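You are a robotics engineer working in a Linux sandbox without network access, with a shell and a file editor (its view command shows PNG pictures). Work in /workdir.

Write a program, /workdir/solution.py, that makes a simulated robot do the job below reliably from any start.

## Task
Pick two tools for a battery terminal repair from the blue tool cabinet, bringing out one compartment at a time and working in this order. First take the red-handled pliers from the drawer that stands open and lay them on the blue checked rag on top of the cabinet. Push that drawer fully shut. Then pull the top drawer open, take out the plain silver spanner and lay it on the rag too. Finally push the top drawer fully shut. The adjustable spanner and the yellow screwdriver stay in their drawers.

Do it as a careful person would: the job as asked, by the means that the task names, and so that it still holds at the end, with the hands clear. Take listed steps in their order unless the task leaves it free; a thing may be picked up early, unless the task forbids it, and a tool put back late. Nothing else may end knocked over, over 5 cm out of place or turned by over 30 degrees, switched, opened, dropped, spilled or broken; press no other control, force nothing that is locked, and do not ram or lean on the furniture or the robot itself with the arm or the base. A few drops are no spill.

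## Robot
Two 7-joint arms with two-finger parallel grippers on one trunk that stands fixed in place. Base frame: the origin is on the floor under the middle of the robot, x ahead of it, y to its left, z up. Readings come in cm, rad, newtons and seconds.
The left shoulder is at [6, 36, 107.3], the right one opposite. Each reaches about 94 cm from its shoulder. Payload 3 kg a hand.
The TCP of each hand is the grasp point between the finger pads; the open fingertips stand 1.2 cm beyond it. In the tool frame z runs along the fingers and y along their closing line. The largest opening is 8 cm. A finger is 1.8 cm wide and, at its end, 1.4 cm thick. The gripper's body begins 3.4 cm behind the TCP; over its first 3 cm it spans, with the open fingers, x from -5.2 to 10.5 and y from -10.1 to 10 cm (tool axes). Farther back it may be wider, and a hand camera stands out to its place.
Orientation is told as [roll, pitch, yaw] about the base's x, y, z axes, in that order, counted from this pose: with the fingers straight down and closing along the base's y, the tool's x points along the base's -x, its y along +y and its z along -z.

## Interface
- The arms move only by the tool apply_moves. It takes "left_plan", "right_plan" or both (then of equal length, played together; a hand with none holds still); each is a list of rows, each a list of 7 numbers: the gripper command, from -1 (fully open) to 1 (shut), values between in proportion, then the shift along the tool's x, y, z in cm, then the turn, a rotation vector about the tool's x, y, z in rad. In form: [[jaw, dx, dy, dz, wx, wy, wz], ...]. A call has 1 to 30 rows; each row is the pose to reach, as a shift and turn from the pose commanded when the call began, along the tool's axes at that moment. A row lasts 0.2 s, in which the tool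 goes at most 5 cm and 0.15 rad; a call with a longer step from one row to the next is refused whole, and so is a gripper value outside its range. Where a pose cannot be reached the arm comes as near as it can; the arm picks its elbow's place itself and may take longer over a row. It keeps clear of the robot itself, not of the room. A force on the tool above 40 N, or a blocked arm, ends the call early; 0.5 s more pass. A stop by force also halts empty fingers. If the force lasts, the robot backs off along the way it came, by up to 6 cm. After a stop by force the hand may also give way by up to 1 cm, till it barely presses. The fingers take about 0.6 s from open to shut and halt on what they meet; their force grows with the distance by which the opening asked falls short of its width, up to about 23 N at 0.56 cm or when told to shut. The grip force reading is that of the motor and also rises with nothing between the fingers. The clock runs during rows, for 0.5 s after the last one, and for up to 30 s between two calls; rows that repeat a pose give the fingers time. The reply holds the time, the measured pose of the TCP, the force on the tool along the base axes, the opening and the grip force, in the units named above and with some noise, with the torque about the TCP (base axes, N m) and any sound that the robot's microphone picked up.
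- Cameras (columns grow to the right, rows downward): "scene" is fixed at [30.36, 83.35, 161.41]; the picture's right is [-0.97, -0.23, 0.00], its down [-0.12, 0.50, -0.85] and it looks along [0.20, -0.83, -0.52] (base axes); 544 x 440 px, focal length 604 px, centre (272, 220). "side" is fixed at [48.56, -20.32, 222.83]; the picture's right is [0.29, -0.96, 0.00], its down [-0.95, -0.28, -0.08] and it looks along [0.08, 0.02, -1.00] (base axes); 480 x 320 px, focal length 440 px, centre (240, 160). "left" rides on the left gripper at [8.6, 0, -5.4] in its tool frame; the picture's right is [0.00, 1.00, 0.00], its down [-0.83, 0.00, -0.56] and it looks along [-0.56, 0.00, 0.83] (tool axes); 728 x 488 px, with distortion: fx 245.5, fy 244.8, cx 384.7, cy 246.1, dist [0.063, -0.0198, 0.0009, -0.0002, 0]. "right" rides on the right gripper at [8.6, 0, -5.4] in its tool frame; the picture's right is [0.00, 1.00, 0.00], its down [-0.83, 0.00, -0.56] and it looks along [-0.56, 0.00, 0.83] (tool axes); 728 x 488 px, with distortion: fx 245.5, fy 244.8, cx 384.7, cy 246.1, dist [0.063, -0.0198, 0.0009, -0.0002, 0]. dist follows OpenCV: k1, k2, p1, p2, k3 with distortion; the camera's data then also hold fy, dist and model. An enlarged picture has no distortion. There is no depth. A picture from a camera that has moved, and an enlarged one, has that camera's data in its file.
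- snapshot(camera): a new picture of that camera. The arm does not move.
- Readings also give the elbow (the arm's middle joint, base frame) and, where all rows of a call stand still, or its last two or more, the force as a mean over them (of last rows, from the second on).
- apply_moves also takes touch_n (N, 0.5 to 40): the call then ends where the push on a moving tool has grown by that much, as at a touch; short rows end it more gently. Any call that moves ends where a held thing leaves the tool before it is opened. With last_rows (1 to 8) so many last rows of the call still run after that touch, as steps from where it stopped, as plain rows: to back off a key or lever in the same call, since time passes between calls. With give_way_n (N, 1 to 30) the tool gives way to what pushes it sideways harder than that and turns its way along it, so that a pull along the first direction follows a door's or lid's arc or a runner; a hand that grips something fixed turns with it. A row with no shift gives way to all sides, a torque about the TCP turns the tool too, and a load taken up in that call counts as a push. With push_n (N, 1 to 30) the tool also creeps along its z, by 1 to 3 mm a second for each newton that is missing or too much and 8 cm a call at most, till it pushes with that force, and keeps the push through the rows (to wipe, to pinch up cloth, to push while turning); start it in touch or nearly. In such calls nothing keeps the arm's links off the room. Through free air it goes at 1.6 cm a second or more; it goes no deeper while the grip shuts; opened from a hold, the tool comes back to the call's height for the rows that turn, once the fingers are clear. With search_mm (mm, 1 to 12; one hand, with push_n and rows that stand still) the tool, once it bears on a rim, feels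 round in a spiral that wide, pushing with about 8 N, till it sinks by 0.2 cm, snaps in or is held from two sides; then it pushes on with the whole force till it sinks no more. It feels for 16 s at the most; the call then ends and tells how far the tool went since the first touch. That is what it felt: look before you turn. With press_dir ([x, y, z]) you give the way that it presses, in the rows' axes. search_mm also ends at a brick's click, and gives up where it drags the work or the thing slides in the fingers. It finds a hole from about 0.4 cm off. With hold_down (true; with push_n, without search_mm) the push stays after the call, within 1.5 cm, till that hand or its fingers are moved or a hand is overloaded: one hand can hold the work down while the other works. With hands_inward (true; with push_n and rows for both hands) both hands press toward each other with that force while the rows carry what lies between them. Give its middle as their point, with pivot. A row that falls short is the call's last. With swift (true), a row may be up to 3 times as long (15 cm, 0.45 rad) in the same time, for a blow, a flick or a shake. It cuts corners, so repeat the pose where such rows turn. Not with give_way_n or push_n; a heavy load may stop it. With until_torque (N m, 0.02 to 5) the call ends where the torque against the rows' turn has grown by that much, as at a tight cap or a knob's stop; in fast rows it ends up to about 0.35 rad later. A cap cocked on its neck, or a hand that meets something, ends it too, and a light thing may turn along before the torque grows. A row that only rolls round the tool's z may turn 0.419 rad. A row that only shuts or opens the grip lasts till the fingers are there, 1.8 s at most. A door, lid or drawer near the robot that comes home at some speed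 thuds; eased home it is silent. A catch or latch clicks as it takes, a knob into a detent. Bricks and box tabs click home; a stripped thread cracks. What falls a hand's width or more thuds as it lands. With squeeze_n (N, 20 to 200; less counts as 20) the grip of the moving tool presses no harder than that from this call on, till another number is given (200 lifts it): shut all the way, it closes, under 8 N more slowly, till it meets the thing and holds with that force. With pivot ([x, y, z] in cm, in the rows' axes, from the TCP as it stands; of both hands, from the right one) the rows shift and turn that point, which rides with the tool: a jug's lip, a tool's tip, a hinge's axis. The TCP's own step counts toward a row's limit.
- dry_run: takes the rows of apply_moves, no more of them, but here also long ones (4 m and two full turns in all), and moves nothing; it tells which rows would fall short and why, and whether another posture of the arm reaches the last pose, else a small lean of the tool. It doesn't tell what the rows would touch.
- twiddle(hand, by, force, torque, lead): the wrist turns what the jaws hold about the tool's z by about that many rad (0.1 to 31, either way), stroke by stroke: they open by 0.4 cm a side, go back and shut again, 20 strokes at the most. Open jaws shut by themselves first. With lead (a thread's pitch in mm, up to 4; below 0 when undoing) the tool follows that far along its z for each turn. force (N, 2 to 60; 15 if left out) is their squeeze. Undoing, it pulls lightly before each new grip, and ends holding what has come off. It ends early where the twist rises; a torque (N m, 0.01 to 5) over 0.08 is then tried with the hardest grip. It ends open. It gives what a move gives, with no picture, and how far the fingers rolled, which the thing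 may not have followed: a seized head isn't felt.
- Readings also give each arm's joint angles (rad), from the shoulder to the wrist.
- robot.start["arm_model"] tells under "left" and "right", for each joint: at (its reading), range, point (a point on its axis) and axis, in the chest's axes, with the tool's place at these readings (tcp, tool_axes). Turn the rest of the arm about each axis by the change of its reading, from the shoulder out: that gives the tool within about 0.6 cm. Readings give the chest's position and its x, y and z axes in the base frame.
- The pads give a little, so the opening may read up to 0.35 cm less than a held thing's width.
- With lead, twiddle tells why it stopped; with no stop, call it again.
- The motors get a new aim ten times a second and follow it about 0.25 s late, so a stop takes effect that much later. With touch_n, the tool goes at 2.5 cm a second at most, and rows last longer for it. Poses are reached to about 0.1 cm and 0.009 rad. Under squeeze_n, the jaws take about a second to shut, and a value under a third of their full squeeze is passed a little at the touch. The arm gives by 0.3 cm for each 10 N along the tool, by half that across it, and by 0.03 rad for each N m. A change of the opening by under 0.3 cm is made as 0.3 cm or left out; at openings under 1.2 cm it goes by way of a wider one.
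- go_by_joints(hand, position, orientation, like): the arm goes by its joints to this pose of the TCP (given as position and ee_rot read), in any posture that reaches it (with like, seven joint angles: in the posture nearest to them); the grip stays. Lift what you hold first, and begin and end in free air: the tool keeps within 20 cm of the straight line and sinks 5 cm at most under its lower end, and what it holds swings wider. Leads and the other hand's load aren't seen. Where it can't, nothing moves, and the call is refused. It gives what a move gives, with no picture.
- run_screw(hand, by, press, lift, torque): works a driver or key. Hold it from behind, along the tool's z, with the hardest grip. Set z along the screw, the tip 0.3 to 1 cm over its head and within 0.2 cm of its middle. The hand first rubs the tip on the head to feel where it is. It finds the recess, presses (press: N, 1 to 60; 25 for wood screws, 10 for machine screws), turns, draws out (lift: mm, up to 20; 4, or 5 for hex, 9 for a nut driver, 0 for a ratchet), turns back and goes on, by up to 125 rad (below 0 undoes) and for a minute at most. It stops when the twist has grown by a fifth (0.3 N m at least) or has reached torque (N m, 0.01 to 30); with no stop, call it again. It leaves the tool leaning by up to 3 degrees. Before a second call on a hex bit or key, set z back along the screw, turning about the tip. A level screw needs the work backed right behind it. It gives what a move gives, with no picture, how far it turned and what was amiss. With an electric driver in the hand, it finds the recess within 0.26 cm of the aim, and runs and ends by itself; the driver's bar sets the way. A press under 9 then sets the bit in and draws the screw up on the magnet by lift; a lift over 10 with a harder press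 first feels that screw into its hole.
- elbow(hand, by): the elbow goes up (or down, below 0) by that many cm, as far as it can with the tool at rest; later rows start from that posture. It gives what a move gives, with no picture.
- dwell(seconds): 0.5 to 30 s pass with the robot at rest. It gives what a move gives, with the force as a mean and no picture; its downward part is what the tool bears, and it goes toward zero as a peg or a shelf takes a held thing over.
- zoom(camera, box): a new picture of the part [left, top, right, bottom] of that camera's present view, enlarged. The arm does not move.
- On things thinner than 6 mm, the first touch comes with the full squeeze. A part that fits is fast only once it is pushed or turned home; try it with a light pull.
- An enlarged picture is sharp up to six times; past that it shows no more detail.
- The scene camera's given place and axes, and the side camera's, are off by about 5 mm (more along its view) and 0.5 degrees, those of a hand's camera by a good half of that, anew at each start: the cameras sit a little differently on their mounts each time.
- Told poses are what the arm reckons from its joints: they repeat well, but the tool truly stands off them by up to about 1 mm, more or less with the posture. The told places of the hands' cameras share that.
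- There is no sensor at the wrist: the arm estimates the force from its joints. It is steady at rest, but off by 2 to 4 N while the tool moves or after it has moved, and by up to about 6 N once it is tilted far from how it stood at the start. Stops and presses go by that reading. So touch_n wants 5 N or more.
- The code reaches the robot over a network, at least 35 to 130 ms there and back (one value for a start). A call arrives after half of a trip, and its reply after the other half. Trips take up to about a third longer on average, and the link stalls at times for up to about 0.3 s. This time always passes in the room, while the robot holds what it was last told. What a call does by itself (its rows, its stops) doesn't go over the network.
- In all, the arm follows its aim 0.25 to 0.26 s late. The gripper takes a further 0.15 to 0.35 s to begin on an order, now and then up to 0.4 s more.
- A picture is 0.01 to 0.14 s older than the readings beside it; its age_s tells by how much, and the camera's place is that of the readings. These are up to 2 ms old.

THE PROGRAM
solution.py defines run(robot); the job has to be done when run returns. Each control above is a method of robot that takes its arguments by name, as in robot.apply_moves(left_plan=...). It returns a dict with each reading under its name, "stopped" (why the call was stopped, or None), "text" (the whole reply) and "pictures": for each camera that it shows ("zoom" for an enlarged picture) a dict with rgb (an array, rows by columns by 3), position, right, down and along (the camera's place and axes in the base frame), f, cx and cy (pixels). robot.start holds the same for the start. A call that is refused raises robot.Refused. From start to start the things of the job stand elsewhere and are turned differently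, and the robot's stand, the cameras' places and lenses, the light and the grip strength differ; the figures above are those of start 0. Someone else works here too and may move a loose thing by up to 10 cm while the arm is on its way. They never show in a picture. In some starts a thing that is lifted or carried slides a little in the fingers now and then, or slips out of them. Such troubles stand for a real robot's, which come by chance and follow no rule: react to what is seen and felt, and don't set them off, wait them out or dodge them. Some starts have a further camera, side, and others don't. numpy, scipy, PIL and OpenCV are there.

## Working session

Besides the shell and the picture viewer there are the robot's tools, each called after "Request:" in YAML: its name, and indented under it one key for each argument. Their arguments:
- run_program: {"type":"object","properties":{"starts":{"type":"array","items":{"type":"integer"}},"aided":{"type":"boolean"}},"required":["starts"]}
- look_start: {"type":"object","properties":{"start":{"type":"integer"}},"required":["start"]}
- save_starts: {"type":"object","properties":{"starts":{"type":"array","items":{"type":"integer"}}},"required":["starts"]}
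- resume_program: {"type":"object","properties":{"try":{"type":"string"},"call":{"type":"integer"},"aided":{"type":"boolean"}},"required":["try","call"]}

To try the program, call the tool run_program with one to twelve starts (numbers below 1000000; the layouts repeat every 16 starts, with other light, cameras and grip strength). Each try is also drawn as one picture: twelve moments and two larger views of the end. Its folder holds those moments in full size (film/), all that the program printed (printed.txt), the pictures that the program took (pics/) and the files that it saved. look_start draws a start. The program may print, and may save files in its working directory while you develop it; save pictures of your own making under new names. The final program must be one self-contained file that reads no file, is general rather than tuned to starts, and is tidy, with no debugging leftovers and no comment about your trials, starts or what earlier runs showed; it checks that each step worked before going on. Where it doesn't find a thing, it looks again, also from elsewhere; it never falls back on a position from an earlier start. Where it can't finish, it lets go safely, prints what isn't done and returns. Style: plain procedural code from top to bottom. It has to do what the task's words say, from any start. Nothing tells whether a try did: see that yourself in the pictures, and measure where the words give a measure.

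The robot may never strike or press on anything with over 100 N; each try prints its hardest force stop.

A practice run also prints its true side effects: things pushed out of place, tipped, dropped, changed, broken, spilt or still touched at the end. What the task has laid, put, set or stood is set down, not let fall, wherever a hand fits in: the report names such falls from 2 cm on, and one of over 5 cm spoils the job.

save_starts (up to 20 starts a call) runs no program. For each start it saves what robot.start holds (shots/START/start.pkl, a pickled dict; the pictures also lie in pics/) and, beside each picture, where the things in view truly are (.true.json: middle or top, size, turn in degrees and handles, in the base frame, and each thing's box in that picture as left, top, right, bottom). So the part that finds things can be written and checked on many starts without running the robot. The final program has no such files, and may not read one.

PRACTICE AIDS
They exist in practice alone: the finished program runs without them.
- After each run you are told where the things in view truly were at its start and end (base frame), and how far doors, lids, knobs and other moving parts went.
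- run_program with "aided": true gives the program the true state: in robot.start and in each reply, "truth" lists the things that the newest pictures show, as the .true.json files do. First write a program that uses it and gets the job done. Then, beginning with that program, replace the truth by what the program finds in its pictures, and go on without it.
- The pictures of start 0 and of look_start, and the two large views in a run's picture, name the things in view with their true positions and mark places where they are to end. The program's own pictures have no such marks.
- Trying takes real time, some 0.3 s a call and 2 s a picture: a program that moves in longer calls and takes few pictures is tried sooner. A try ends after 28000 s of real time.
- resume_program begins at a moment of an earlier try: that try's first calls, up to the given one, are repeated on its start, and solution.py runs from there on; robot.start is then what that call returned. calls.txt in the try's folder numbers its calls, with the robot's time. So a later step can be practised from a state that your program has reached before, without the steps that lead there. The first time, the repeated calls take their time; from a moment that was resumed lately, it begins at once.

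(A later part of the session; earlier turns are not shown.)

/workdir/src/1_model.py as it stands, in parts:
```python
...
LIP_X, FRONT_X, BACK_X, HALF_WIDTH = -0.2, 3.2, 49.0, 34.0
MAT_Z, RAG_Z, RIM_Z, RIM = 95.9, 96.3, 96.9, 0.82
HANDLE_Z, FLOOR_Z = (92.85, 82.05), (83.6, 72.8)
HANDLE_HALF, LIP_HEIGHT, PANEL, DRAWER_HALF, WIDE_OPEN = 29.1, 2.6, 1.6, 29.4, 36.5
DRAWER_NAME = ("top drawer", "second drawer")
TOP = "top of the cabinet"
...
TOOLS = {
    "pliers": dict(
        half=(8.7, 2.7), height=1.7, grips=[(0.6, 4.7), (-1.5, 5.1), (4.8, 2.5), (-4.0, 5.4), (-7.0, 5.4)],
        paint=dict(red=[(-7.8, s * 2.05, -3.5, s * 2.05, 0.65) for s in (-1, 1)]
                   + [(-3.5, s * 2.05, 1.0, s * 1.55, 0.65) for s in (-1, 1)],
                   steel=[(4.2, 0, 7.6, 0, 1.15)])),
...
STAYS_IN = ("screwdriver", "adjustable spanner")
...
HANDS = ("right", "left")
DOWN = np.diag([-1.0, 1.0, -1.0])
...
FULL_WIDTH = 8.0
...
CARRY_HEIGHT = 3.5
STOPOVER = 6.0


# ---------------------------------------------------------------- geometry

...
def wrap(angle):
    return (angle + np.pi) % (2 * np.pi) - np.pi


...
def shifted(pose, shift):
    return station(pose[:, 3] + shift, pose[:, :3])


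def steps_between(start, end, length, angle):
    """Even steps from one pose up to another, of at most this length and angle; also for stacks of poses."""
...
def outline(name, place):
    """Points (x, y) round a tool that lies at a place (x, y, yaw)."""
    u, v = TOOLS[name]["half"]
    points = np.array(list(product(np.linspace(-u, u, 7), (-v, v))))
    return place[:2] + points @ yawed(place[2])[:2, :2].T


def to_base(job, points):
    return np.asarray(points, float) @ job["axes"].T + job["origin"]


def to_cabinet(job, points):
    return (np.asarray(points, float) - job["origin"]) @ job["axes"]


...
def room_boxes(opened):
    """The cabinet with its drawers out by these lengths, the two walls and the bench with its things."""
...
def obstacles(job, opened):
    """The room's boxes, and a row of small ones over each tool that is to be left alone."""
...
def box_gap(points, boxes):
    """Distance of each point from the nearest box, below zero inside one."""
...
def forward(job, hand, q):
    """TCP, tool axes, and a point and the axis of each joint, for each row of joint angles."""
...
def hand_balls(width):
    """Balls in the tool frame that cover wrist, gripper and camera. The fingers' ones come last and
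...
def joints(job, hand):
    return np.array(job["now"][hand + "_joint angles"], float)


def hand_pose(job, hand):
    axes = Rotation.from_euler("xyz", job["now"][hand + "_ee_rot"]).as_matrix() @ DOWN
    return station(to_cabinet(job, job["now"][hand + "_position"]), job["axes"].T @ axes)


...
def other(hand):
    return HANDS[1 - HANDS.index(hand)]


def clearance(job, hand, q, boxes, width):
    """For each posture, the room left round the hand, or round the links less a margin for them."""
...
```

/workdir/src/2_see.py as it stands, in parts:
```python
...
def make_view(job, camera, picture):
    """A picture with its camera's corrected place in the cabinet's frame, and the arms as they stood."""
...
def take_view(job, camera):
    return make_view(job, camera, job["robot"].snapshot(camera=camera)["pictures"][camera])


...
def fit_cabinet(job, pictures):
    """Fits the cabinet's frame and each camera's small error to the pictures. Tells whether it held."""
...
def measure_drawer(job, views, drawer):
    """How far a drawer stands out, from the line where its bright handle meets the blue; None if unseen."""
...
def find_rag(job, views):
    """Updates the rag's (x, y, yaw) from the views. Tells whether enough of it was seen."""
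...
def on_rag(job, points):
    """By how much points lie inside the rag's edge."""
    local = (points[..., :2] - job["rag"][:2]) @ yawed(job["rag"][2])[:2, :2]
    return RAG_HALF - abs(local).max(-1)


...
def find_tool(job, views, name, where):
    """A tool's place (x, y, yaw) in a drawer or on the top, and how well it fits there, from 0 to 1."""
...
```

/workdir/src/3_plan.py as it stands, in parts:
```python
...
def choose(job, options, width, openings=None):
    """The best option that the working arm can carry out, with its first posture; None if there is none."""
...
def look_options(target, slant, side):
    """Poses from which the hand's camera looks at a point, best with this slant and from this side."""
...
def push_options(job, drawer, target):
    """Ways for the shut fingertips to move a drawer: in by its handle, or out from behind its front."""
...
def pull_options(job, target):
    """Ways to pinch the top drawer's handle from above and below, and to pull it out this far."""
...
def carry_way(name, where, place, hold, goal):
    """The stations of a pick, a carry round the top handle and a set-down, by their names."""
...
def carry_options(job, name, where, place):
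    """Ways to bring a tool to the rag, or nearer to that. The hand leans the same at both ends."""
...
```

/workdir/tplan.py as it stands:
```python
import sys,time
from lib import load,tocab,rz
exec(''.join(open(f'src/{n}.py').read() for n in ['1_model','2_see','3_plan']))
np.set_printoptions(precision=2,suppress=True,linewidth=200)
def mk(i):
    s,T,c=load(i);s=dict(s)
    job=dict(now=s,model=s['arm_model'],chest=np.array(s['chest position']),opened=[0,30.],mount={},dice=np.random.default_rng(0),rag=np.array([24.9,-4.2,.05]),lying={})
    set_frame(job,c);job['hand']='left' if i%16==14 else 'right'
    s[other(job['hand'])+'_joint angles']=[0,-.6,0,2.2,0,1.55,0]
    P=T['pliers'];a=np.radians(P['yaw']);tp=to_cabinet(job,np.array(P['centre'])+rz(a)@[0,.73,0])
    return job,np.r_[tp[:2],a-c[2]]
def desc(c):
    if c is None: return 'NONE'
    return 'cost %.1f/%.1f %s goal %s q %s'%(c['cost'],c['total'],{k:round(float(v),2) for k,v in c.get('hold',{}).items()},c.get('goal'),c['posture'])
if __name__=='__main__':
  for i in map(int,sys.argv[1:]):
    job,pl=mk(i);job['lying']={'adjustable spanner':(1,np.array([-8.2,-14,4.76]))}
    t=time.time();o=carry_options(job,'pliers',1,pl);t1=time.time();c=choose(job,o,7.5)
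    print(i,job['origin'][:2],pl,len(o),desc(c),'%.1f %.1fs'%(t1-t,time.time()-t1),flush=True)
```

```bash
cd /workdir && cat > src/4_move.py <<'EOF'


# ---------------------------------------------------------------- moving

def jaw_for(width):
    return float(np.clip(1 - 2 * width / FULL_WIDTH, -1, 1))


def play(job, start, poses, **settings):
    """Takes the working hand through poses that are reckoned from `start`. Tells whether it went unstopped."""
    for first in range(0, len(poses), 30):
        rows = [[job["jaw"], *((pose[:, 3] - start[:, 3]) @ start[:, :3]).tolist(),
                 *Rotation.from_matrix(start[:, :3].T @ pose[:, :3]).as_rotvec().tolist()]
                for pose in poses[first:first + 30]]
        job["now"] = job["robot"].apply_moves(**{job["hand"] + "_plan": rows}, **settings)
        if job["now"]["stopped"]:
            return False
        start = poses[first:first + 30][-1]
    return True


def glide(job, stations, pace=2.0, **settings):
    """Goes straight from station to station, `pace` cm a row. Tells whether the hand came to the last one."""
    poses = [hand_pose(job, job["hand"])]
    for target in stations:
        poses += steps_between(poses[-1], target, pace, 0.1)
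    return play(job, poses[0], poses[1:] + poses[-1:], **settings) and distance_to(job, stations[-1]) < 1.5


def nudge(job, shift, pace, **settings):
    """Shifts the hand from where it was last told to be, so that a load on it does not add up."""
    start = hand_pose(job, job["hand"])
    return play(job, start, steps_between(start, shifted(start, shift), pace, 0.1), **settings)


def set_jaws(job, width, **settings):
    job["jaw"] = jaw_for(width)
    start = hand_pose(job, job["hand"])
    return play(job, start, [start] * 6, **settings)


def distance_to(job, target):
    return np.linalg.norm(hand_pose(job, job["hand"])[:, 3] - target[:, 3])


def holds(job):
    """Whether the fingers, told to shut, are kept apart by something."""
    return job["jaw"] == 1 and job["now"][job["hand"] + "_width"] > 0.5


def travel(job, hand, goal):
    """Takes an arm through free air to a posture, by the shortest bend of its way that keeps clear."""
    start, width = joints(job, hand), job["now"][hand + "_width"]
    if abs(goal - start).max() < 0.02:
        return
    parts = np.linspace(0, 1, 25)[:, None]
    bends = job["dice"].normal(size=(300, 1, 7)) * np.linspace(0, 0.7, 300)[:, None, None]
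    paths = np.clip(start + parts * (goal - start) + np.minimum(np.minimum(parts, 1 - parts) * 3, 1) * bends,
                    *(np.array(job["model"][hand]["range"]).T + ((0.05,), (-0.05,))))
    gaps = clearance(job, hand, paths, obstacles(job, job["opened"]), width)
    wanted = np.minimum(np.minimum(gaps[0, 0] + 12 * parts, gaps[0, -1] + 12 * (1 - parts)) - 0.3, 3).T
    short = np.maximum(wanted - gaps, 0).max(1)
    best = np.argmin(np.linalg.norm(np.diff(paths, axis=1), axis=2).sum(1) + 3 * short)
    if short[best] > 1.5:
        raise RuntimeError("the arm has no free way")
    for leg in np.stack([paths[best, :-1:8], paths[best, 8::8]], 1) if best else [(start, goal)]:
        for q in np.linspace(*leg, int(abs(leg[1] - leg[0]).max() / 0.8) + 2)[1:]:
            tcp, axes, _, _ = forward(job, hand, q[None])
            job["now"] = job["robot"].go_by_joints(
                hand=hand, position=to_base(job, tcp[0]).tolist(), like=q.tolist(),
                orientation=Rotation.from_matrix(job["axes"] @ axes[0] @ DOWN).as_euler("xyz").tolist())
            if job["now"]["stopped"]:
                raise RuntimeError("the arm met something on its way")


def withdraw(job):
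    """Takes the hand from wherever it was stopped, round the top handle, up into free air."""
    here = hand_pose(job, job["hand"])
    back = shifted(here, -4 * here[:, 2])
    if back[2, 3] < RIM_Z + 1 and here[0, 3] < 12:
        back = shifted(back, (min(LIP_X - 13 - back[0, 3], 0), 0, 1))
    glide(job, [shifted(here, -4 * here[:, 2]), back, shifted(back, (0, 0, max(RIM_Z + 7 - back[2, 3], 0)))], touch_n=15)


def park(job, hand):
    """Folds an arm upright, turned well away from the cabinet and from the walls."""
    postures = np.array([(swing, -0.6, 0, 2.2, 0, 1.55, 0) for swing in np.arange(-0.9, 0.91, 0.15)])
    tcp = forward(job, hand, postures)[0]
    room = clearance(job, hand, postures, room_boxes((WIDE_OPEN, WIDE_OPEN)), FULL_WIDTH)
    apart = np.linalg.norm(tcp[:, :2] - (-10, 0), axis=1)
    travel(job, hand, postures[np.argmax(np.minimum(room, 5) + 0.1 * np.minimum(apart, 56) - 0.1 * abs(postures[:, 0]))])
EOF
cat > src/5_job.py <<'EOF'


# ---------------------------------------------------------------- the steps of the job

def find_cabinet(job):
    """Fits the cabinet's frame, to new pictures from higher up if the first ones do not serve."""
    pictures = job["now"]["pictures"]
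    for _ in range(3):
        if fit_cabinet(job, pictures):
            views = [make_view(job, camera, picture) for camera, picture in pictures.items()]
            note_drawers(job, views)
            find_rag(job, views)
            return
        for job["hand"] in HANDS:
            nudge(job, (0, 0, 4), 2.0)
        pictures = {camera: job["robot"].snapshot(camera=camera)["pictures"][camera] for camera in pictures}
    raise RuntimeError("the cabinet was not found")


def note_drawers(job, views):
    """Notes how far the drawers stand out. Tells for each one whether it was seen."""
    seen = []
    for drawer in (0, 1):
        out = measure_drawer(job, views, drawer)
        seen.append(out is not None)
        if out is not None:
            job["opened"][drawer] = out if out > SHUT_WITHIN else 0.0
    return seen


def look(job, where, again):
    """A view into a drawer or onto the top, from another side each time that it is asked again."""
    if where == TOP:
        target, slant = np.array([22, 0, RAG_Z]), 0.45
    else:
        target, slant = np.array([-11, 0, FLOOR_Z[where]]), 0.3
    side = (0, 0.9, -0.9)[again % 3]
    choice = choose(job, look_options(target + (0, 8 * side, 0), slant, side), FULL_WIDTH)
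    if choice is None:
        raise RuntimeError("the hand's camera cannot be brought over the cabinet")
    travel(job, job["hand"], choice["posture"])
    set_jaws(job, FULL_WIDTH)
    return take_view(job, job["hand"])


def look_at_drawer(job, drawer):
    """How far a drawer stands out now."""
    for again in range(3):
        if note_drawers(job, [look(job, 0, again)])[drawer]:
            return job["opened"][drawer]
    raise RuntimeError(f"the {DRAWER_NAME[drawer]}'s handle was not found")


def search(job, name, places):
    """Looks for a tool in these places in turn, from several sides. Gives where it lies, and its place."""
    for again, where in product(range(3), places):
        views = [look(job, where, again)]
        if where == TOP:
            find_rag(job, views)
        else:
            note_drawers(job, views)
        if job["rag"] is None and where == TOP:
            continue
        place, fit = find_tool(job, views, name, where)
        for beside in [STAYS_IN[where]] if where != TOP else [tool for tool in job["laid"] if tool != name]:
            spot, likeness = find_tool(job, views, beside, where)
            if likeness > GOOD_FIT:
                job["lying"][beside] = (where, spot)
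        if fit > GOOD_FIT:
            return where, place
    raise RuntimeError(f"the {name} could not be found")


def push_drawer(job, drawer, target):
    """Moves a drawer with the shut fingertips. Tells whether it came to the target, by their place."""
    now, then = list(job["opened"]), list(job["opened"])
    then[drawer] = target
    job["lying"] = {name: entry for name, entry in job["lying"].items() if entry[0] != drawer}
    choice = choose(job, push_options(job, drawer, target), 0, [now] * 3 + [then] * 3)
    if choice is None:
        return False
    above, near, start, end, off, gone = choice["way"]
    travel(job, job["hand"], choice["posture"])
    set_jaws(job, 0)
    way = np.sign(now[drawer] - target)
    almost = steps_between(start, end, 0.5, 1)[-5:][0]
    arrived = glide(job, [near], touch_n=10) and glide(job, [start], 0.5) and glide(job, [almost], 1.0)
    if arrived and target > 0:
        arrived = glide(job, [end], 0.3, touch_n=25)
    elif arrived:
        for force in (12, 22, 32):
            glide(job, [shifted(end, (1.5, 0, 0))], 0.15, touch_n=force)
            arrived = hand_pose(job, job["hand"])[0, 3] > end[0, 3] - SHUT_WITHIN
            if arrived:
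                break
    short = end[0, 3] - hand_pose(job, job["hand"])[0, 3]
    job["opened"][drawer] = target if arrived else max(target + short, 0)
    here = hand_pose(job, job["hand"])
    glide(job, [shifted(here, (-4 * way, 0, 0)), shifted(here, gone[:, 3] - end[:, 3])])
    return arrived


def shut_drawer(job, drawer):
    for _ in range(4):
        felt_shut = push_drawer(job, drawer, 0.0)
        if look_at_drawer(job, drawer) == 0 and felt_shut:
            return
    raise RuntimeError(f"the {DRAWER_NAME[drawer]} does not shut")


def open_top_drawer(job):
    """Pinches the handle, with the lower finger behind its lip, and draws the drawer out."""
    for _ in range(4):
        now = list(job["opened"])
        for target in (WIDE_OPEN, WIDE_OPEN - 4, WIDE_OPEN - 8):
            choice = choose(job, pull_options(job, target), 7, [now] * 2 + [[target, now[1]]] * 3)
            if choice is not None:
                break
        else:
            raise RuntimeError("the top drawer's handle is out of reach")
        start = choice["way"][1]
        travel(job, job["hand"], choice["posture"])
        set_jaws(job, 7)
        glide(job, [shifted(start, (-4, 0, 0))])
        if not glide(job, [start], 0.3, touch_n=8):
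            nudge(job, (-0.3, 0, 0), 0.3)
        set_jaws(job, 0, give_way_n=4)
        if holds(job):
            if nudge(job, (-2.5, 0, 0), 0.25, give_way_n=8):
                nudge(job, (2.5 + now[0] - target, 0, 0), 1.0, give_way_n=8)
            job["opened"][0] += start[0, 3] - hand_pose(job, job["hand"])[0, 3]
        set_jaws(job, 7, give_way_n=4)
        here = hand_pose(job, job["hand"])
        glide(job, [shifted(here, (-5, 0, 0)), shifted(here, (-5, 0, 10))], 1.0)
        if look_at_drawer(job, 0) > target - 3:
            return
    raise RuntimeError("the top drawer does not open")


def take_hold(job, name, where, place, choice):
    """Goes down to a tool and grips it. Gives the stations of its way; None if it is not in the hand."""
    hold = choice["hold"]
    stations = carry_way(name, where, place, hold, choice["goal"])
    travel(job, job["hand"], choice["posture"])
    set_jaws(job, choice["width"])
    if not glide(job, [stations["ready"]], touch_n=10):
        return None
    now, fit = find_tool(job, [take_view(job, job["hand"])], name, where)
    if name == "spanner" and abs(wrap(now[2] - place[2])) > np.pi / 2:
        now[2] += np.pi
    if fit < GOOD_FIT - 0.15 or np.linalg.norm(outline(name, now) - outline(name, place), axis=1).max() > 2:
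        return None
    stations = carry_way(name, where, now, hold, choice["goal"])
    if not glide(job, [stations["near"]], 0.5, touch_n=10):
        return None
    glide(job, [shifted(stations["grasp"], (0, 0, -0.5))], 0.15, touch_n=6)
    if hand_pose(job, job["hand"])[2, 3] > stations["grasp"][2, 3] + 0.45:
        return None
    nudge(job, (0, 0, 0.25 if where == TOP else 0.1), 0.3)
    set_jaws(job, 0)
    width = job["now"][job["hand"] + "_width"]
    if holds(job) and abs(width - hold["width"]) < 1.5:
        return stations
    set_jaws(job, choice["width"])
    return None


def set_down(job, level):
    """Lowers what is held till it rests, near this height of the TCP, and lets go of it."""
    for force in (6, 10, 14):
        here = hand_pose(job, job["hand"])
        glide(job, [shifted(here, (0, 0, level - 1.0 - here[2, 3]))], 0.2, touch_n=force)
        if hand_pose(job, job["hand"])[2, 3] < level + 0.7:
            break
    nudge(job, (0, 0, 0.1), 0.3)
    set_jaws(job, job["now"][job["hand"] + "_width"] + 1.6)


def carry(job, stations):
    """Carries the held tool to its place and sets it down; if the way is barred, puts it back."""
    route = [stations[key] for key in ("lifted", "clear", "high", "turned", "over")]
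    for k, target in enumerate(route):
        if not glide(job, [target], 1.5 if k else 0.6) or not holds(job):
            if holds(job):
                glide(job, route[:max(k, 1)][::-1], 1.0)
                set_down(job, stations["grasp"][2, 3])
            return False
    set_down(job, stations["laid"][2, 3])
    return glide(job, [stations["off"], stations["gone"]], 1.0)


def lay_on_rag(job, name, places):
    """Brings a tool from where it is found onto the rag, till it is seen to lie there."""
    for _ in range(12):
        where, place = search(job, name, places)
        job["lying"].pop(name, None)
        if where == TOP and on_rag(job, outline(name, place)).min() > -2:
            job["lying"][name] = (TOP, place)
            return
        choice = choose_carry(job, name, where, place)
        if where != TOP and job["opened"][where] < WIDE_OPEN - 2 and (choice is None or choice["cost"] > STOPOVER):
            if push_drawer(job, where, WIDE_OPEN) or choice is None:
                continue
        if choice is None:
            continue
        stations = take_hold(job, name, where, place, choice)
        if stations is not None and carry(job, stations):
            places = sorted(places, key=lambda spot: spot != TOP)
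        else:
            withdraw(job)
    raise RuntimeError(f"the {name} could not be laid on the rag")


def choose_carry(job, name, where, place):
    width = min(max(width for _, width in TOOLS[name]["grips"]) + 2.6, FULL_WIDTH)
    choice = choose(job, carry_options(job, name, where, place), width)
    return choice and dict(choice, width=width)


def let_go(job):
    """Sets down whatever is still held, opens the fingers and takes the hand clear."""
    here = hand_pose(job, job["hand"])
    if holds(job) and here[2, 2] < -0.5:
        glide(job, [shifted(here, (0, 0, FLOOR_Z[1] - here[2, 3]))], 0.4, touch_n=8)
    set_jaws(job, min(job["now"][job["hand"] + "_width"] + 4, 7))
    withdraw(job)


def run(robot):
    start = robot.start
    job = dict(robot=robot, now=start, model=start["arm_model"], chest=np.array(start["chest position"]),
               dice=np.random.default_rng(0), hand=HANDS[0], jaw=-1.0, opened=[0.0, 0.0], rag=None, lying={}, laid=[])
    to_do = ["lay the pliers on the rag", "shut their drawer", "open the top drawer",
             "lay the spanner on the rag", "shut the top drawer", "check the tools on the rag"]
    try:
        find_cabinet(job)
        job["hand"] = min(HANDS, key=lambda hand: np.linalg.norm(
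            job["chest"] + job["model"][hand]["point"][1] - to_base(job, (BACK_X / 2, 0, RAG_Z))))
        park(job, other(job["hand"]))
        for again in range(3):
            if job["rag"] is None:
                find_rag(job, [look(job, TOP, again)])
        if job["rag"] is None:
            raise RuntimeError("the rag was not found")

        lay_on_rag(job, "pliers", [1, TOP])
        job["laid"].append("pliers")
        to_do.pop(0)
        shut_drawer(job, 1)
        to_do.pop(0)
        open_top_drawer(job)
        to_do.pop(0)
        lay_on_rag(job, "spanner", [0, TOP])
        job["laid"].append("spanner")
        to_do.pop(0)
        shut_drawer(job, 0)
        to_do.pop(0)
        for name in job["laid"]:
            lay_on_rag(job, name, [TOP])
        print("Done: the pliers and the spanner lie on the rag and both drawers are shut.")
    except (RuntimeError, robot.Refused) as trouble:
        print(f"Stopped, since {trouble}. Not done: {'; '.join(to_do)}.")
        try:
            let_go(job)
        except robot.Refused as refusal:
            print(f"The hand could not be taken clear: {refusal}")
EOF
python3 - <<'EOF'
p='/workdir/src/1_model.py';s=open(p).read()
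s=s.replace("STOPOVER = 6.0\n","STOPOVER = 6.0\nGOOD_FIT = 0.5\nSHUT_WITHIN = 0.9\n")
open(p,'w').write(s)
EOF
cat > dev.py <<'EOF'


# ---- development logging (not part of the final program)
np.set_printoptions(precision=2, suppress=True, linewidth=250)
import time as _time
_J = {}
def _truth(r):
    t = r.get("truth")
    if not t: return ""
    t = t["things"] if isinstance(t, dict) else t
    job = _J["job"]; out = []
    for x in t:
        if "now" in x and x["name"].startswith(("top", "second")): out.append("%s=%.2f" % (x["name"][:3], x["now"]))
        elif x["name"] in ("pliers", "spanner", "combination spanner") or "spanner" in x["name"] and "adj" not in x["name"]:
            out.append("%s %s y%.0f t%s" % (x["name"][:4], to_cabinet(job, x["centre"]), x["yaw"] - np.degrees(np.arctan2(job["axes"][1, 0], job["axes"][0, 0])), x.get("tilt")))
    return " | " + "; ".join(out)
class _Spy:
    def __init__(s, robot): s.r = robot; s.start = robot.start; s.Refused = robot.Refused; s.n = 0
    def __getattr__(s, name):
        f = getattr(s.r, name)
        def g(**kw):
            s.n += 1
            try: r = f(**kw)
            except s.Refused as e:
                print("  #%d REFUSED %s %s" % (s.n, name, e)); raise
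            job = _J.get("job")
            if "t" in r and job and "axes" in job:
                h = kw.get("hand", job["hand"]); p = hand_pose(dict(job, now=r), h)
                extra = [l for l in r["text"].split("\n") if l.startswith("heard")]
                opts = {k: v for k, v in kw.items() if k in ("touch_n", "give_way_n")}
                rows = kw.get(h + "_plan")
                dq = " dq=%.2f" % abs(np.array(r[h + "_joint angles"]) - kw["like"]).max() if "like" in kw else ""
                print("  #%d %s%s t=%.0f p=%s F=%s w=%.2f q=%s%s %s %s %s%s" % (s.n, name[:2], len(rows) if rows else "", r["t"], p[:, 3], np.round(np.array(r[h + "_ft_force"]) @ job["axes"]), r[h + "_width"], np.array(r[h + "_joint angles"]), dq, opts or "", extra or "", ("STOP " + r["stopped"][:110]) if r["stopped"] else "", _truth(r)))
            else:
                print("  #%d %s %s%s" % (s.n, name, kw, _truth(r) if job and "axes" in job else ""))
            return r
        return g
def _wrap(name, fmt):
    f = globals()[name]
    def g(job, *a, **k):
        _J["job"] = job; t = _time.process_time()
        if fmt is None: print(name.upper(), [x for x in a if isinstance(x, (str, int, float, list))])
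        r = f(job, *a, **k)
        if fmt is not None: print(" ", name, fmt(job, a, r), "(%.1fs)" % (_time.process_time() - t))
        return r
    globals()[name] = g
for _n in ("find_cabinet", "lay_on_rag", "push_drawer", "open_top_drawer", "take_hold", "carry", "set_down", "withdraw", "look", "park", "let_go"): _wrap(_n, None)
_wrap("fit_cabinet", lambda j, a, r: (r, j["origin"], np.degrees(np.arctan2(j["axes"][1, 0], j["axes"][0, 0]))))
_wrap("find_tool", lambda j, a, r: "%s in %s: %s y%.0f fit %.2f" % (a[1], a[2], r[0][:2], np.degrees(wrap(r[0][2])), r[1]))
_wrap("find_rag", lambda j, a, r: (r, j["rag"], round(j.get("rag_fit", 0), 2)))
_wrap("measure_drawer", lambda j, a, r: (a[1], r and round(r, 2)))
_wrap("choose", lambda j, a, c: "NONE" if c is None else "cost %.1f/%.1f %s goal %s q %s at %s z %s" % (c["cost"], c["total"], {k: round(float(v), 2) for k, v in c.get("hold", {}).items()}, c.get("goal"), c["posture"], c["way"][0][:, 3], c["way"][0][:, 2]))
_run = run
def run(robot):
    _run(_Spy(robot))
EOF
cat > build.sh <<'EOF'
#!/bin/bash
cd /workdir
if [ "$1" = final ]; then cat src/[1-5]_*.py > solution.py; else cat src/[1-5]_*.py dev.py > solution.py; fi
python3 -m pyflakes solution.py 2>/dev/null; python3 -c "exec(open('/workdir/solution.py').read())"; wc -l solution.py
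EOF
chmod +x build.sh; ./build.sh
cat > tplan2.py <<'EOF'
from tplan import *
exec(open('src/4_move.py').read()+open('src/5_job.py').read())
def d2(c):
    if c is None: return 'NONE'
    return 'cost %.1f/%.1f p %s z %s x %s q %s'%(c['cost'],c['total'],c['way'][0][:,3],c['way'][0][:,2],c['way'][0][:,0],c['posture'])
for i in map(int,sys.argv[1:]):
    job,pl=mk(i);print(i,job['origin'][:2])
    for where,t,sl in((1,[-11,0,72.8],.3),(0,[-11,0,83.6],.3),(TOP,[22,0,96.3],.45)):
      for side in (0,.9,-.9):
        print('  look',where,side,d2(choose(job,look_options(np.array(t)+(0,8*side,0),sl,side),8)))
    for now,then,dr in (([0,30],[0,36.5],1),([0,30],[0,0],1),([0,36.5],[0,0],1),([36.5,0],[0,0],0)):
        job['opened']=now;t=time.time()
        print('  push',now,then,d2(choose(job,push_options(job,dr,then[dr]),0,[now]*3+[then]*3)),'%.1fs'%(time.time()-t))
    job['opened']=[0,0]
    print('  pull',d2(choose(job,pull_options(job,36.5),7,[[0,0]]*2+[[36.5,0]]*3)))
    job['opened']=[0,36.5];job['lying']={'adjustable spanner':(1,np.array([-14.7,-14,4.76]))}
    print('  wide',desc(choose_carry(job,'pliers',1,pl-(6.5,0,0))),flush=True)
EOF
python3 tplan2.py 0 5 7 13 14 15
```

```text
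1148 solution.py
0 [ 59.3 -18. ]
  look 1 0 cost 0.0/0.2 p [-14.6   -0.    98.53] z [-0.29 -0.   -0.96] x [-0.96 -0.    0.29] q [ 0.01 -0.1   0.38  2.37  0.16  1.14  0.29]
  look 1 0.9 cost 0.0/0.2 p [-13.24   4.38  98.53] z [-0.18 -0.23 -0.96] x [-0.59 -0.75  0.29] q [ 0.24  0.    0.31  2.26 -0.11  1.16 -0.29]
  look 1 -0.9 cost 0.0/0.3 p [-13.24  -4.38  98.53] z [-0.18  0.23 -0.96] x [-0.59  0.75  0.29] q [ 0.01 -0.19  0.22  2.5   0.37  0.99  0.89]
  look 0 0 cost 0.0/0.2 p [-14.6   -0.   109.33] z [-0.29 -0.   -0.96] x [-0.96 -0.    0.29] q [ 0.11 -0.22  0.26  2.21  0.16  1.43  0.31]
  look 0 0.9 cost 0.0/0.1 p [-13.24   4.38 109.33] z [-0.18 -0.23 -0.96] x [-0.59 -0.75  0.29] q [ 0.23 -0.12  0.31  2.1  -0.07  1.43 -0.35]
  look 0 -0.9 cost 0.0/0.2 p [-13.24  -4.38 109.33] z [-0.18  0.23 -0.96] x [-0.59  0.75  0.29] q [-0.02 -0.33  0.22  2.34  0.34  1.28  0.95]
  look top of the cabinet 0 cost 0.0/0.6 p [  7.1   -0.   117.58] z [ 0.87  0.   -0.5 ] x [ 0.5  -0.    0.87] q [ 0.1  -0.07  0.11  2.16 -1.45  0.18 -1.58]
  look top of the cabinet 0.9 cost 0.0/0.5 p [ 12.74  -4.47 117.58] z [ 0.54  0.68 -0.5 ] x [0.31 0.39 0.87] q [0.04 0.07 0.07 1.96 1.28 0.69 1.47]
  look top of the cabinet -0.9 cost 0.0/0.5 p [ 12.74   4.47 117.58] z [ 0.54 -0.68 -0.5 ] x [ 0.31 -0.39  0.87] q [ 0.34  0.36  0.27  1.55 -1.18  1.37 -1.31]
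  push [0, 30] [0, 36.5] cost 0.2/2.3 p [-21.53  12.    90.69] z [-0.25  0.   -0.97] x [-0.97  0.    0.25] q [0.46 0.04 0.25 2.46 0.2  0.84 0.56] 0.4s
  push [0, 30] [0, 0] cost 0.2/1.9 p [-34.14  12.    89.35] z [ 0.93 -0.   -0.36] x [ 0.36 -0.    0.93] q [ 1.36 -0.    0.1   2.84 -1.56  1.19 -0.32] 0.3s
  push [0, 36.5] [0, 0] cost 0.6/1.7 p [-40.69  20.    89.94] z [ 0.72 -0.   -0.7 ] x [ 0.7  -0.    0.72] q [ 1.47 -0.04  0.02  2.68 -1.2   0.88 -0.67] 1.2s
  push [36.5, 0] [0, 0] cost 0.4/2.2 p [-41.02   4.15  99.77] z [ 0.77 -0.53 -0.36] x [-0.56 -0.83 -0.  ] q [ 1.12 -0.37  0.59  2.81 -0.67  1.54  0.97] 0.5s
  pull cost 1.0/3.7 p [-6.77  5.   92.15] z [ 0.9  -0.43 -0.  ] x [-0.43 -0.9  -0.  ] q [-0.11  0.6   0.94  2.47 -2.1   1.87  1.1 ]
  wide cost 0.4/1.9 {'u': 0.6, 'facing': 3.14, 'tilt': 0.0, 'spin': 3.14, 'width': 4.7, 'skew': 0.0} goal [22.85 -9.31  0.05] q [ 0.57 -0.14  0.07  2.3   0.01  0.98 -2.12]
5 [ 69.3 -13. ]
  look 1 0 cost 0.0/0.3 p [-14.6   -0.    98.53] z [-0.29 -0.   -0.96] x [-0.96 -0.    0.29] q [0.1  0.23 0.32 1.97 0.05 1.22 0.4 ]
  look 1 0.9 cost 0.0/0.3 p [-13.24   4.38  98.53] z [-0.18 -0.23 -0.96] x [-0.59 -0.75  0.29] q [ 0.26  0.33  0.3   1.83 -0.2   1.29 -0.26]
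  look 1 -0.9 cost 0.0/0.4 p [-13.24  -4.38  98.53] z [-0.18  0.23 -0.96] x [-0.59  0.75  0.29] q [-0.04  0.13  0.33  2.14  0.28  1.02  1.02]
  look 0 0 cost 0.0/0.3 p [-14.6   -0.   109.33] z [-0.29 -0.   -0.96] x [-0.96 -0.    0.29] q [0.1  0.13 0.32 1.81 0.08 1.48 0.4 ]
  look 0 0.9 cost 0.0/0.3 p [-13.24   4.38 109.33] z [-0.18 -0.23 -0.96] x [-0.59 -0.75  0.29] q [ 0.27  0.24  0.3   1.67 -0.17  1.53 -0.3 ]
  look 0 -0.9 cost 0.0/0.3 p [-13.24  -4.38 109.33] z [-0.18  0.23 -0.96] x [-0.59  0.75  0.29] q [0.09 0.01 0.17 1.99 0.28 1.27 1.06]
  look top of the cabinet 0 cost 0.0/0.7 p [  7.1   -0.   117.58] z [ 0.87  0.   -0.5 ] x [ 0.5  -0.    0.87] q [ 0.08  0.24  0.22  1.78 -1.31  0.29 -1.74]
  look top of the cabinet 0.9 cost 0.0/0.7 p [ 12.74  -4.47 117.58] z [ 0.54  0.68 -0.5 ] x [0.31 0.39 0.87] q [0.08 0.4  0.11 1.54 1.13 0.65 1.65]
  look top of the cabinet -0.9 cost 0.0/0.8 p [ 12.74   4.47 117.58] z [ 0.54 -0.68 -0.5 ] x [ 0.31 -0.39  0.87] q [ 0.52  0.88  0.1   0.74 -1.12  1.47 -1.58]
  push [0, 30] [0, 36.5] cost 0.1/2.0 p [-21.53  -4.    90.69] z [-0.25  0.   -0.97] x [-0.97  0.    0.25] q [0.21 0.11 0.19 2.36 0.1  0.9  0.33] 0.4s
  push [0, 30] [0, 0] cost 0.2/1.4 p [-34.14  12.    89.35] z [ 0.93 -0.   -0.36] x [ 0.36 -0.    0.93] q [ 1.28  0.15 -0.1   2.63 -1.79  1.08 -0.38] 0.3s
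  push [0, 36.5] [0, 0] cost 0.2/1.7 p [-40.96   3.18  89.35] z [ 0.89 -0.28 -0.36] x [ 0.35 -0.11  0.93] q [ 0.98  0.04  0.38  2.8  -1.37  1.26 -0.33] 0.3s
  push [36.5, 0] [0, 0] cost 0.2/1.7 p [-40.64  12.   100.15] z [ 0.93 -0.   -0.36] x [ 0.36 -0.    0.93] q [ 1.01 -0.26  0.36  2.75 -1.45  1.08 -0.7 ] 0.3s
  pull cost 0.3/1.6 p [-6.5  15.   92.15] z [ 1. -0. -0.] x [-0. -1. -0.] q [ 0.51  0.58  0.27  2.07 -2.38  1.3   1.12]
  wide cost 2.1/3.8 {'u': -7.0, 'facing': 0.0, 'tilt': 0.47, 'spin': 3.14, 'width': 5.4, 'skew': 0.0} goal [25.15 -9.19  0.05] q [ 0.64  0.46  0.19  1.51 -0.49  1.45 -0.92]
7 [69.3 -8. ]
  look 1 0 cost 0.0/0.2 p [-14.6   -0.    98.53] z [-0.29 -0.   -0.96] x [-0.96 -0.    0.29] q [0.16 0.29 0.34 1.89 0.05 1.24 0.48]
  look 1 0.9 cost 0.0/0.2 p [-13.24   4.38  98.53] z [-0.18 -0.23 -0.96] x [-0.59 -0.75  0.29] q [ 0.29  0.42  0.36  1.71 -0.22  1.34 -0.17]
  look 1 -0.9 cost 0.0/0.3 p [-13.24  -4.38  98.53] z [-0.18  0.23 -0.96] x [-0.59  0.75  0.29] q [0.09 0.17 0.28 2.08 0.28 1.   1.11]
  look 0 0 cost 0.0/0.2 p [-14.6   -0.   109.33] z [-0.29 -0.   -0.96] x [-0.96 -0.    0.29] q [0.16 0.2  0.34 1.73 0.08 1.48 0.49]
  look 0 0.9 cost 0.0/0.3 p [-13.24   4.38 109.33] z [-0.18 -0.23 -0.96] x [-0.59 -0.75  0.29] q [ 0.3   0.34  0.37  1.54 -0.19  1.58 -0.21]
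  look 0 -0.9 cost 0.0/0.3 p [-13.24  -4.38 109.33] z [-0.18  0.23 -0.96] x [-0.59  0.75  0.29] q [0.15 0.06 0.21 1.94 0.29 1.25 1.15]
  look top of the cabinet 0 cost 0.0/0.6 p [  7.1   -0.   117.58] z [ 0.87  0.   -0.5 ] x [ 0.5  -0.    0.87] q [ 0.09  0.3   0.31  1.71 -1.32  0.39 -1.72]
  look top of the cabinet 0.9 cost 0.0/0.6 p [ 12.74  -4.47 117.58] z [ 0.54  0.68 -0.5 ] x [0.31 0.39 0.87] q [0.16 0.43 0.11 1.5  1.11 0.58 1.71]
  look top of the cabinet -0.9 cost 0.6/1.2 p [  9.7    1.21 117.58] z [ 0.71 -0.49 -0.5 ] x [ 0.41 -0.28  0.87] q [ 0.31  0.55  0.34  1.3  -1.28  1.16 -1.5 ]
  push [0, 30] [0, 36.5] cost 0.1/2.0 p [-21.53  -4.    90.69] z [-0.25  0.   -0.97] x [-0.97  0.    0.25] q [0.36 0.17 0.13 2.29 0.12 0.92 0.41] 0.4s
  push [0, 30] [0, 0] cost 0.1/1.2 p [-34.14   4.    89.35] z [ 0.93 -0.   -0.36] x [ 0.36 -0.    0.93] q [ 0.67  0.1   0.49  2.71 -1.86  1.13 -0.36] 0.4s
  push [0, 36.5] [0, 0] cost 0.2/1.3 p [-40.96   3.18  89.35] z [ 0.89 -0.28 -0.36] x [ 0.35 -0.11  0.93] q [ 1.26  0.13  0.13  2.65 -1.33  1.28 -0.37] 0.3s
  push [36.5, 0] [0, 0] cost 0.2/1.4 p [-40.79  12.    99.77] z [ 0.93 -0.   -0.36] x [-0. -1. -0.] q [ 1.31 -0.09  0.09  2.59 -1.46  1.17  0.88] 0.3s
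  pull cost 0.2/1.4 p [-6.5  10.   92.15] z [ 1. -0. -0.] x [-0. -1. -0.] q [ 0.81  0.57 -0.04  2.05 -2.29  1.19  1.2 ]
  wide cost 1.2/3.1 {'u': -1.5, 'facing': 0.0, 'tilt': 0.58, 'spin': 3.14, 'width': 5.1, 'skew': 0.0} goal [25.15 -9.19  0.05] q [ 0.94  0.41 -0.09  1.64 -0.58  1.23 -1.21]
13 [69.3 -8. ]
  look 1 0 cost 0.0/0.2 p [-14.6   -0.    98.53] z [-0.29 -0.   -0.96] x [-0.96 -0.    0.29] q [0.22 0.29 0.28 1.89 0.07 1.24 0.47]
  look 1 0.9 cost 0.0/0.2 p [-13.24   4.38  98.53] z [-0.18 -0.23 -0.96] x [-0.59 -0.75  0.29] q [ 0.36  0.41  0.28  1.71 -0.19  1.33 -0.19]
  look 1 -0.9 cost 0.0/0.3 p [-13.24  -4.38  98.53] z [-0.18  0.23 -0.96] x [-0.59  0.75  0.29] q [0.14 0.17 0.23 2.08 0.29 1.   1.1 ]
  look 0 0 cost 0.0/0.2 p [-14.6   -0.   109.33] z [-0.29 -0.   -0.96] x [-0.96 -0.    0.29] q [0.22 0.2  0.28 1.73 0.09 1.49 0.48]
  look 0 0.9 cost 0.0/0.3 p [-13.24   4.38 109.33] z [-0.18 -0.23 -0.96] x [-0.59 -0.75  0.29] q [ 0.36  0.33  0.29  1.54 -0.17  1.57 -0.23]
  look 0 -0.9 cost 0.0/0.2 p [-13.24  -4.38 109.33] z [-0.18  0.23 -0.96] x [-0.59  0.75  0.29] q [0.15 0.06 0.21 1.94 0.29 1.25 1.15]
  look top of the cabinet 0 cost 0.0/0.7 p [  7.1   -0.   117.58] z [ 0.87  0.   -0.5 ] x [ 0.5  -0.    0.87] q [ 0.56  0.29 -0.23  1.73 -1.14  0.28 -1.79]
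  look top of the cabinet 0.9 cost 0.0/0.6 p [ 12.74  -4.47 117.58] z [ 0.54  0.68 -0.5 ] x [0.31 0.39 0.87] q [0.19 0.43 0.07 1.5  1.13 0.6  1.7 ]
  look top of the cabinet -0.9 cost 0.6/1.2 p [  9.7    1.21 117.58] z [ 0.71 -0.49 -0.5 ] x [ 0.41 -0.28  0.87] q [ 0.31  0.55  0.33  1.3  -1.28  1.16 -1.5 ]
  push [0, 30] [0, 36.5] cost 0.1/1.9 p [-21.53  -4.    90.69] z [-0.25  0.   -0.97] x [-0.97  0.    0.25] q [0.36 0.17 0.13 2.29 0.12 0.92 0.41] 0.4s
  push [0, 30] [0, 0] cost 0.1/1.2 p [-34.14   4.    89.35] z [ 0.93 -0.   -0.36] x [ 0.36 -0.    0.93] q [ 0.67  0.1   0.48  2.71 -1.86  1.13 -0.36] 0.4s
  push [0, 36.5] [0, 0] cost 0.2/1.3 p [-40.96   3.18  89.35] z [ 0.89 -0.28 -0.36] x [ 0.35 -0.11  0.93] q [ 1.26  0.13  0.13  2.65 -1.33  1.28 -0.37] 0.4s
  push [36.5, 0] [0, 0] cost 0.2/1.4 p [-40.79  12.    99.77] z [ 0.93 -0.   -0.36] x [-0. -1. -0.] q [ 1.31 -0.09  0.09  2.59 -1.46  1.17  0.88] 0.3s
  pull cost 0.2/1.4 p [-6.5  10.   92.15] z [ 1. -0. -0.] x [-0. -1. -0.] q [ 0.81  0.57 -0.04  2.05 -2.29  1.19  1.2 ]
  wide cost 1.8/3.3 {'u': -7.0, 'facing': 0.0, 'tilt': 0.25, 'spin': 0.0, 'width': 5.4, 'skew': 0.0} goal [25.15 -9.19  0.05] q [ 0.7   0.17  0.09  1.99 -0.08  0.73  0.21]
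14 [61.7 43.4]
  look 1 0 cost 0.0/0.3 p [-14.6   -0.    98.53] z [-0.29 -0.   -0.96] x [-0.96 -0.    0.29] q [-0.17 -0.05  0.16  2.33  0.24  1.08  0.64]
  look 1 0.9 cost 0.0/0.3 p [-18.18  -1.85  96.07] z [ 0.49  0.61 -0.62] x [0.39 0.49 0.78] q [ 0.32  0.14  0.12  2.26 -0.75  1.39 -0.61]
  look 1 -0.9 cost 0.0/0.3 p [-13.24  -4.38  98.53] z [-0.18  0.23 -0.96] x [-0.59  0.75  0.29] q [-0.13  0.12  0.24  2.11 -0.03  1.21  0.01]
  look 0 0 cost 0.0/0.3 p [-14.6   -0.   109.33] z [-0.29 -0.   -0.96] x [-0.96 -0.    0.29] q [-0.28 -0.18  0.25  2.18  0.25  1.36  0.67]
  look 0 0.9 cost 0.0/0.3 p [-18.18  -1.85 106.87] z [ 0.49  0.61 -0.62] x [0.39 0.49 0.78] q [ 0.06 -0.03  0.4   2.18 -0.71  1.57 -0.78]
  look 0 -0.9 cost 0.0/0.2 p [-13.24  -4.38 109.33] z [-0.18  0.23 -0.96] x [-0.59  0.75  0.29] q [ 0.06  0.01  0.05  1.95 -0.    1.47 -0.01]
  look top of the cabinet 0 cost 0.0/0.5 p [  7.1   -0.   117.58] z [ 0.87  0.   -0.5 ] x [ 0.5  -0.    0.87] q [-0.13 -0.1  -0.02  2.17 -1.35  0.56 -1.47]
  look top of the cabinet 0.9 cost 0.0/0.6 p [ 12.74  -4.47 117.58] z [ 0.54  0.68 -0.5 ] x [0.31 0.39 0.87] q [-0.04  0.5   0.15  1.31 -1.08  1.64 -1.26]
  look top of the cabinet -0.9 cost 0.0/0.7 p [ 12.74   4.47 117.58] z [ 0.54 -0.68 -0.5 ] x [ 0.31 -0.39  0.87] q [-0.31 -0.04  0.01  2.11  1.39  0.36  1.55]
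  push [0, 30] [0, 36.5] cost 0.1/2.2 p [-21.53  -4.    90.69] z [-0.25  0.   -0.97] x [-0.97  0.    0.25] q [-0.    0.04  0.19  2.47  0.28  0.79  0.76] 0.4s
  push [0, 30] [0, 0] cost 0.1/1.1 p [-34.14  -4.    89.35] z [ 0.93 -0.   -0.36] x [ 0.36 -0.    0.93] q [ 0.61  0.18  0.34  2.59 -1.31  1.34 -0.38] 0.5s
  push [0, 36.5] [0, 0] cost 0.1/1.1 p [-40.64  -4.    89.35] z [ 0.93 -0.   -0.36] x [ 0.36 -0.    0.93] q [ 0.92  0.21  0.2   2.54 -1.14  1.39 -0.37] 0.5s
  push [36.5, 0] [0, 0] cost 0.1/1.1 p [-40.64  -4.   100.15] z [ 0.93 -0.   -0.36] x [ 0.36 -0.    0.93] q [ 0.7  -0.1   0.45  2.58 -1.04  1.45 -0.63] 0.5s
  pull cost 0.1/1.3 p [-6.5  -5.   92.15] z [ 1. -0. -0.] x [-0. -1. -0.] q [ 0.33  0.38  0.01  2.41 -1.99  1.42 -1.89]
  wide cost 3.0/6.4 {'u': 4.8, 'facing': 3.14, 'tilt': 0.0, 'spin': 0.0, 'width': 2.5, 'skew': -0.35} goal [24.73 -0.7   0.05] q [ 1.37 -1.6  -1.    2.67 -1.07  1.84 -0.72]
15 [59.3 -8. ]
  look 1 0 cost 0.0/0.2 p [-14.6   -0.    98.53] z [-0.29 -0.   -0.96] x [-0.96 -0.    0.29] q [0.23 0.04 0.35 2.22 0.16 1.14 0.49]
  look 1 0.9 cost 0.0/0.2 p [-13.24   4.38  98.53] z [-0.18 -0.23 -0.96] x [-0.59 -0.75  0.29] q [ 0.38  0.17  0.34  2.05 -0.12  1.23 -0.13]
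  look 1 -0.9 cost 0.0/0.3 p [-13.24  -4.38  98.53] z [-0.18  0.23 -0.96] x [-0.59  0.75  0.29] q [ 0.11 -0.09  0.33  2.41  0.4   0.93  1.09]
  look 0 0 cost 0.0/0.1 p [-14.6   -0.   109.33] z [-0.29 -0.   -0.96] x [-0.96 -0.    0.29] q [ 0.23 -0.08  0.33  2.07  0.18  1.41  0.5 ]
  look 0 0.9 cost 0.0/0.2 p [-13.24   4.38 109.33] z [-0.18 -0.23 -0.96] x [-0.59 -0.75  0.29] q [ 0.39  0.07  0.32  1.89 -0.08  1.48 -0.17]
  look 0 -0.9 cost 0.0/0.2 p [-13.24  -4.38 109.33] z [-0.18  0.23 -0.96] x [-0.59  0.75  0.29] q [ 0.09 -0.24  0.31  2.26  0.38  1.22  1.14]
  look top of the cabinet 0 cost 0.0/0.6 p [  7.1   -0.   117.58] z [ 0.87  0.   -0.5 ] x [ 0.5  -0.    0.87] q [ 0.22  0.02  0.21  2.04 -1.37  0.38 -1.57]
  look top of the cabinet 0.9 cost 0.0/0.5 p [ 12.74  -4.47 117.58] z [ 0.54  0.68 -0.5 ] x [0.31 0.39 0.87] q [0.15 0.13 0.17 1.9  1.28 0.51 1.56]
  look top of the cabinet -0.9 cost 0.0/0.7 p [ 12.74   4.47 117.58] z [ 0.54 -0.68 -0.5 ] x [ 0.31 -0.39  0.87] q [ 0.44  0.6   0.39  1.2  -1.25  1.6  -1.34]
  push [0, 30] [0, 36.5] cost 0.1/2.0 p [-21.53   4.    90.69] z [-0.25  0.   -0.97] x [-0.97  0.    0.25] q [0.57 0.07 0.17 2.42 0.21 0.84 0.59] 0.4s
  push [0, 30] [0, 0] cost 0.2/1.3 p [-34.46   3.18  89.35] z [ 0.89 -0.28 -0.36] x [ 0.35 -0.11  0.93] q [ 1.24  0.12  0.26  2.66 -1.24  1.33 -0.35] 0.3s
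  push [0, 36.5] [0, 0] cost 0.4/1.5 p [-40.64  20.    89.35] z [ 0.93 -0.   -0.36] x [ 0.36 -0.    0.93] q [ 1.    0.45  0.68  2.29 -1.47  1.51 -0.47] 0.8s
  push [36.5, 0] [0, 0] cost 0.2/2.3 p [-40.97  12.   100.45] z [ 0.72 -0.   -0.7 ] x [-0. -1. -0.] q [ 0.39 -0.64  1.14  2.69 -0.35  0.68  0.16] 0.3s
  pull cost 0.4/1.6 p [-6.5  20.   92.15] z [ 1. -0. -0.] x [-0. -1. -0.] q [ 0.33  0.77  0.76  2.06 -2.36  1.64  0.9 ]
  wide NONE
```

```bash
cd /workdir && cat > tdbg.py <<'EOF'
from tplan import *
exec(open('src/4_move.py').read()+open('src/5_job.py').read())
job,pl=mk(15);job['opened']=[0,36.5];pl=pl-(6.5,0,0)
O=carry_options(job,'pliers',1,pl)
hb=hand_balls(8.);B=obstacles(job,job['opened'])
res=[]
for o in O:
    W=np.array(o['way']);c=W[:,None,:,3]+hb[:,:3]@W[:,:,:3].transpose(0,2,1)
    g=box_gap(c,B)-hb[:,3];k,b=np.unravel_index(g.argmin(),g.shape)
    res.append((g.min(),k,hb[b],c[k,b],o['hold'],o['cost']))
res.sort(key=lambda r:-r[0]);seen=set()
for r in res:
    if str(r[4]) in seen: continue
    seen.add(str(r[4]));print(*r)
    if len(seen)>12:break
EOF
python3 tdbg.py
```

```text
0.2320329666137697 3 [ 0.  -7.5 -7.8  2.8] [-2.28 26.9  81.66] {'u': 0.6, 'facing': 0, 'tilt': 0.35, 'spin': 3.141592653589793, 'width': 4.7, 'skew': -0.35} 2.6249999999999996
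0.1961737871170044 1 [-4.2   1.   -6.9   1.25] [-1.64 18.77 90.12] {'u': 4.8, 'facing': 0, 'tilt': 0.25, 'spin': 0, 'width': 2.5, 'skew': 0.35} 3.6249999999999996
0.026516723632812544 3 [-0.9 -8.9 -4.6  1.2] [-2.46 28.17 78.58] {'u': -1.5, 'facing': 0, 'tilt': 0.2, 'spin': 3.141592653589793, 'width': 5.1, 'skew': -0.35} 2.7499999999999996
-0.24095563888549787 1 [ 0.  -7.5 -7.8  2.8] [-1.78 28.55 88.24] {'u': 4.8, 'facing': 0, 'tilt': 0.58, 'spin': 3.141592653589793, 'width': 2.5, 'skew': -0.35} 3.6699999999999995
-0.3262892961502075 1 [ 9.3  0.  -6.5  2. ] [-1.87 17.47 92.25] {'u': 4.8, 'facing': 0, 'tilt': 0.58, 'spin': 3.141592653589793, 'width': 2.5, 'skew': 0} 1.5699999999999998
-0.3771350383758545 1 [  0.    6.8 -12.5   3.5] [-2.73 23.88 94.69] {'u': -4.0, 'facing': 3.141592653589793, 'tilt': 0.2, 'spin': 3.141592653589793, 'width': 5.4, 'skew': -0.35} 3.8999999999999995
-0.43676507472991943 1 [ 9.3  0.  -6.5  2. ] [-1.76 17.77 92.25] {'u': 4.8, 'facing': 0, 'tilt': 0.58, 'spin': 3.141592653589793, 'width': 2.5, 'skew': 0.35} 3.6699999999999995
-0.4675405025482178 2 [  0.    6.8 -12.5   3.5] [-2.92 25.92 88.9 ] {'u': 0.6, 'facing': 0, 'tilt': 0, 'spin': 0, 'width': 4.7, 'skew': 0} 0.6299999999999999
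-0.4675405025482178 2 [  0.    6.8 -12.5   3.5] [-2.92 25.92 88.9 ] {'u': 0.6, 'facing': 3.141592653589793, 'tilt': 0, 'spin': 3.141592653589793, 'width': 4.7, 'skew': 0} 0.44999999999999996
-0.4957058906555174 3 [ 0.  -7.5 -7.8  2.8] [-2.83 27.56 81.33] {'u': 0.6, 'facing': 0, 'tilt': 0.47, 'spin': 3.141592653589793, 'width': 4.7, 'skew': -0.35} 2.8049999999999997
-0.5366165161132812 3 [-0.9 -8.9 -4.6  1.2] [-4.05 28.74 78.7 ] {'u': -4.0, 'facing': 0, 'tilt': 0, 'spin': 3.141592653589793, 'width': 5.4, 'skew': -0.35} 3.1499999999999995
-0.5366165161132812 3 [-0.9 -8.9 -4.6  1.2] [-4.05 28.74 78.7 ] {'u': -4.0, 'facing': 3.141592653589793, 'tilt': 0, 'spin': 0, 'width': 5.4, 'skew': -0.35} 9.169799999999999
-0.5448638916015625 3 [ 0.9  8.9 -4.6  1.2] [-3.61 28.74 78.52] {'u': 0.6, 'facing': 0, 'tilt': 0.25, 'spin': 0, 'width': 4.7, 'skew': 0} 0.375
```

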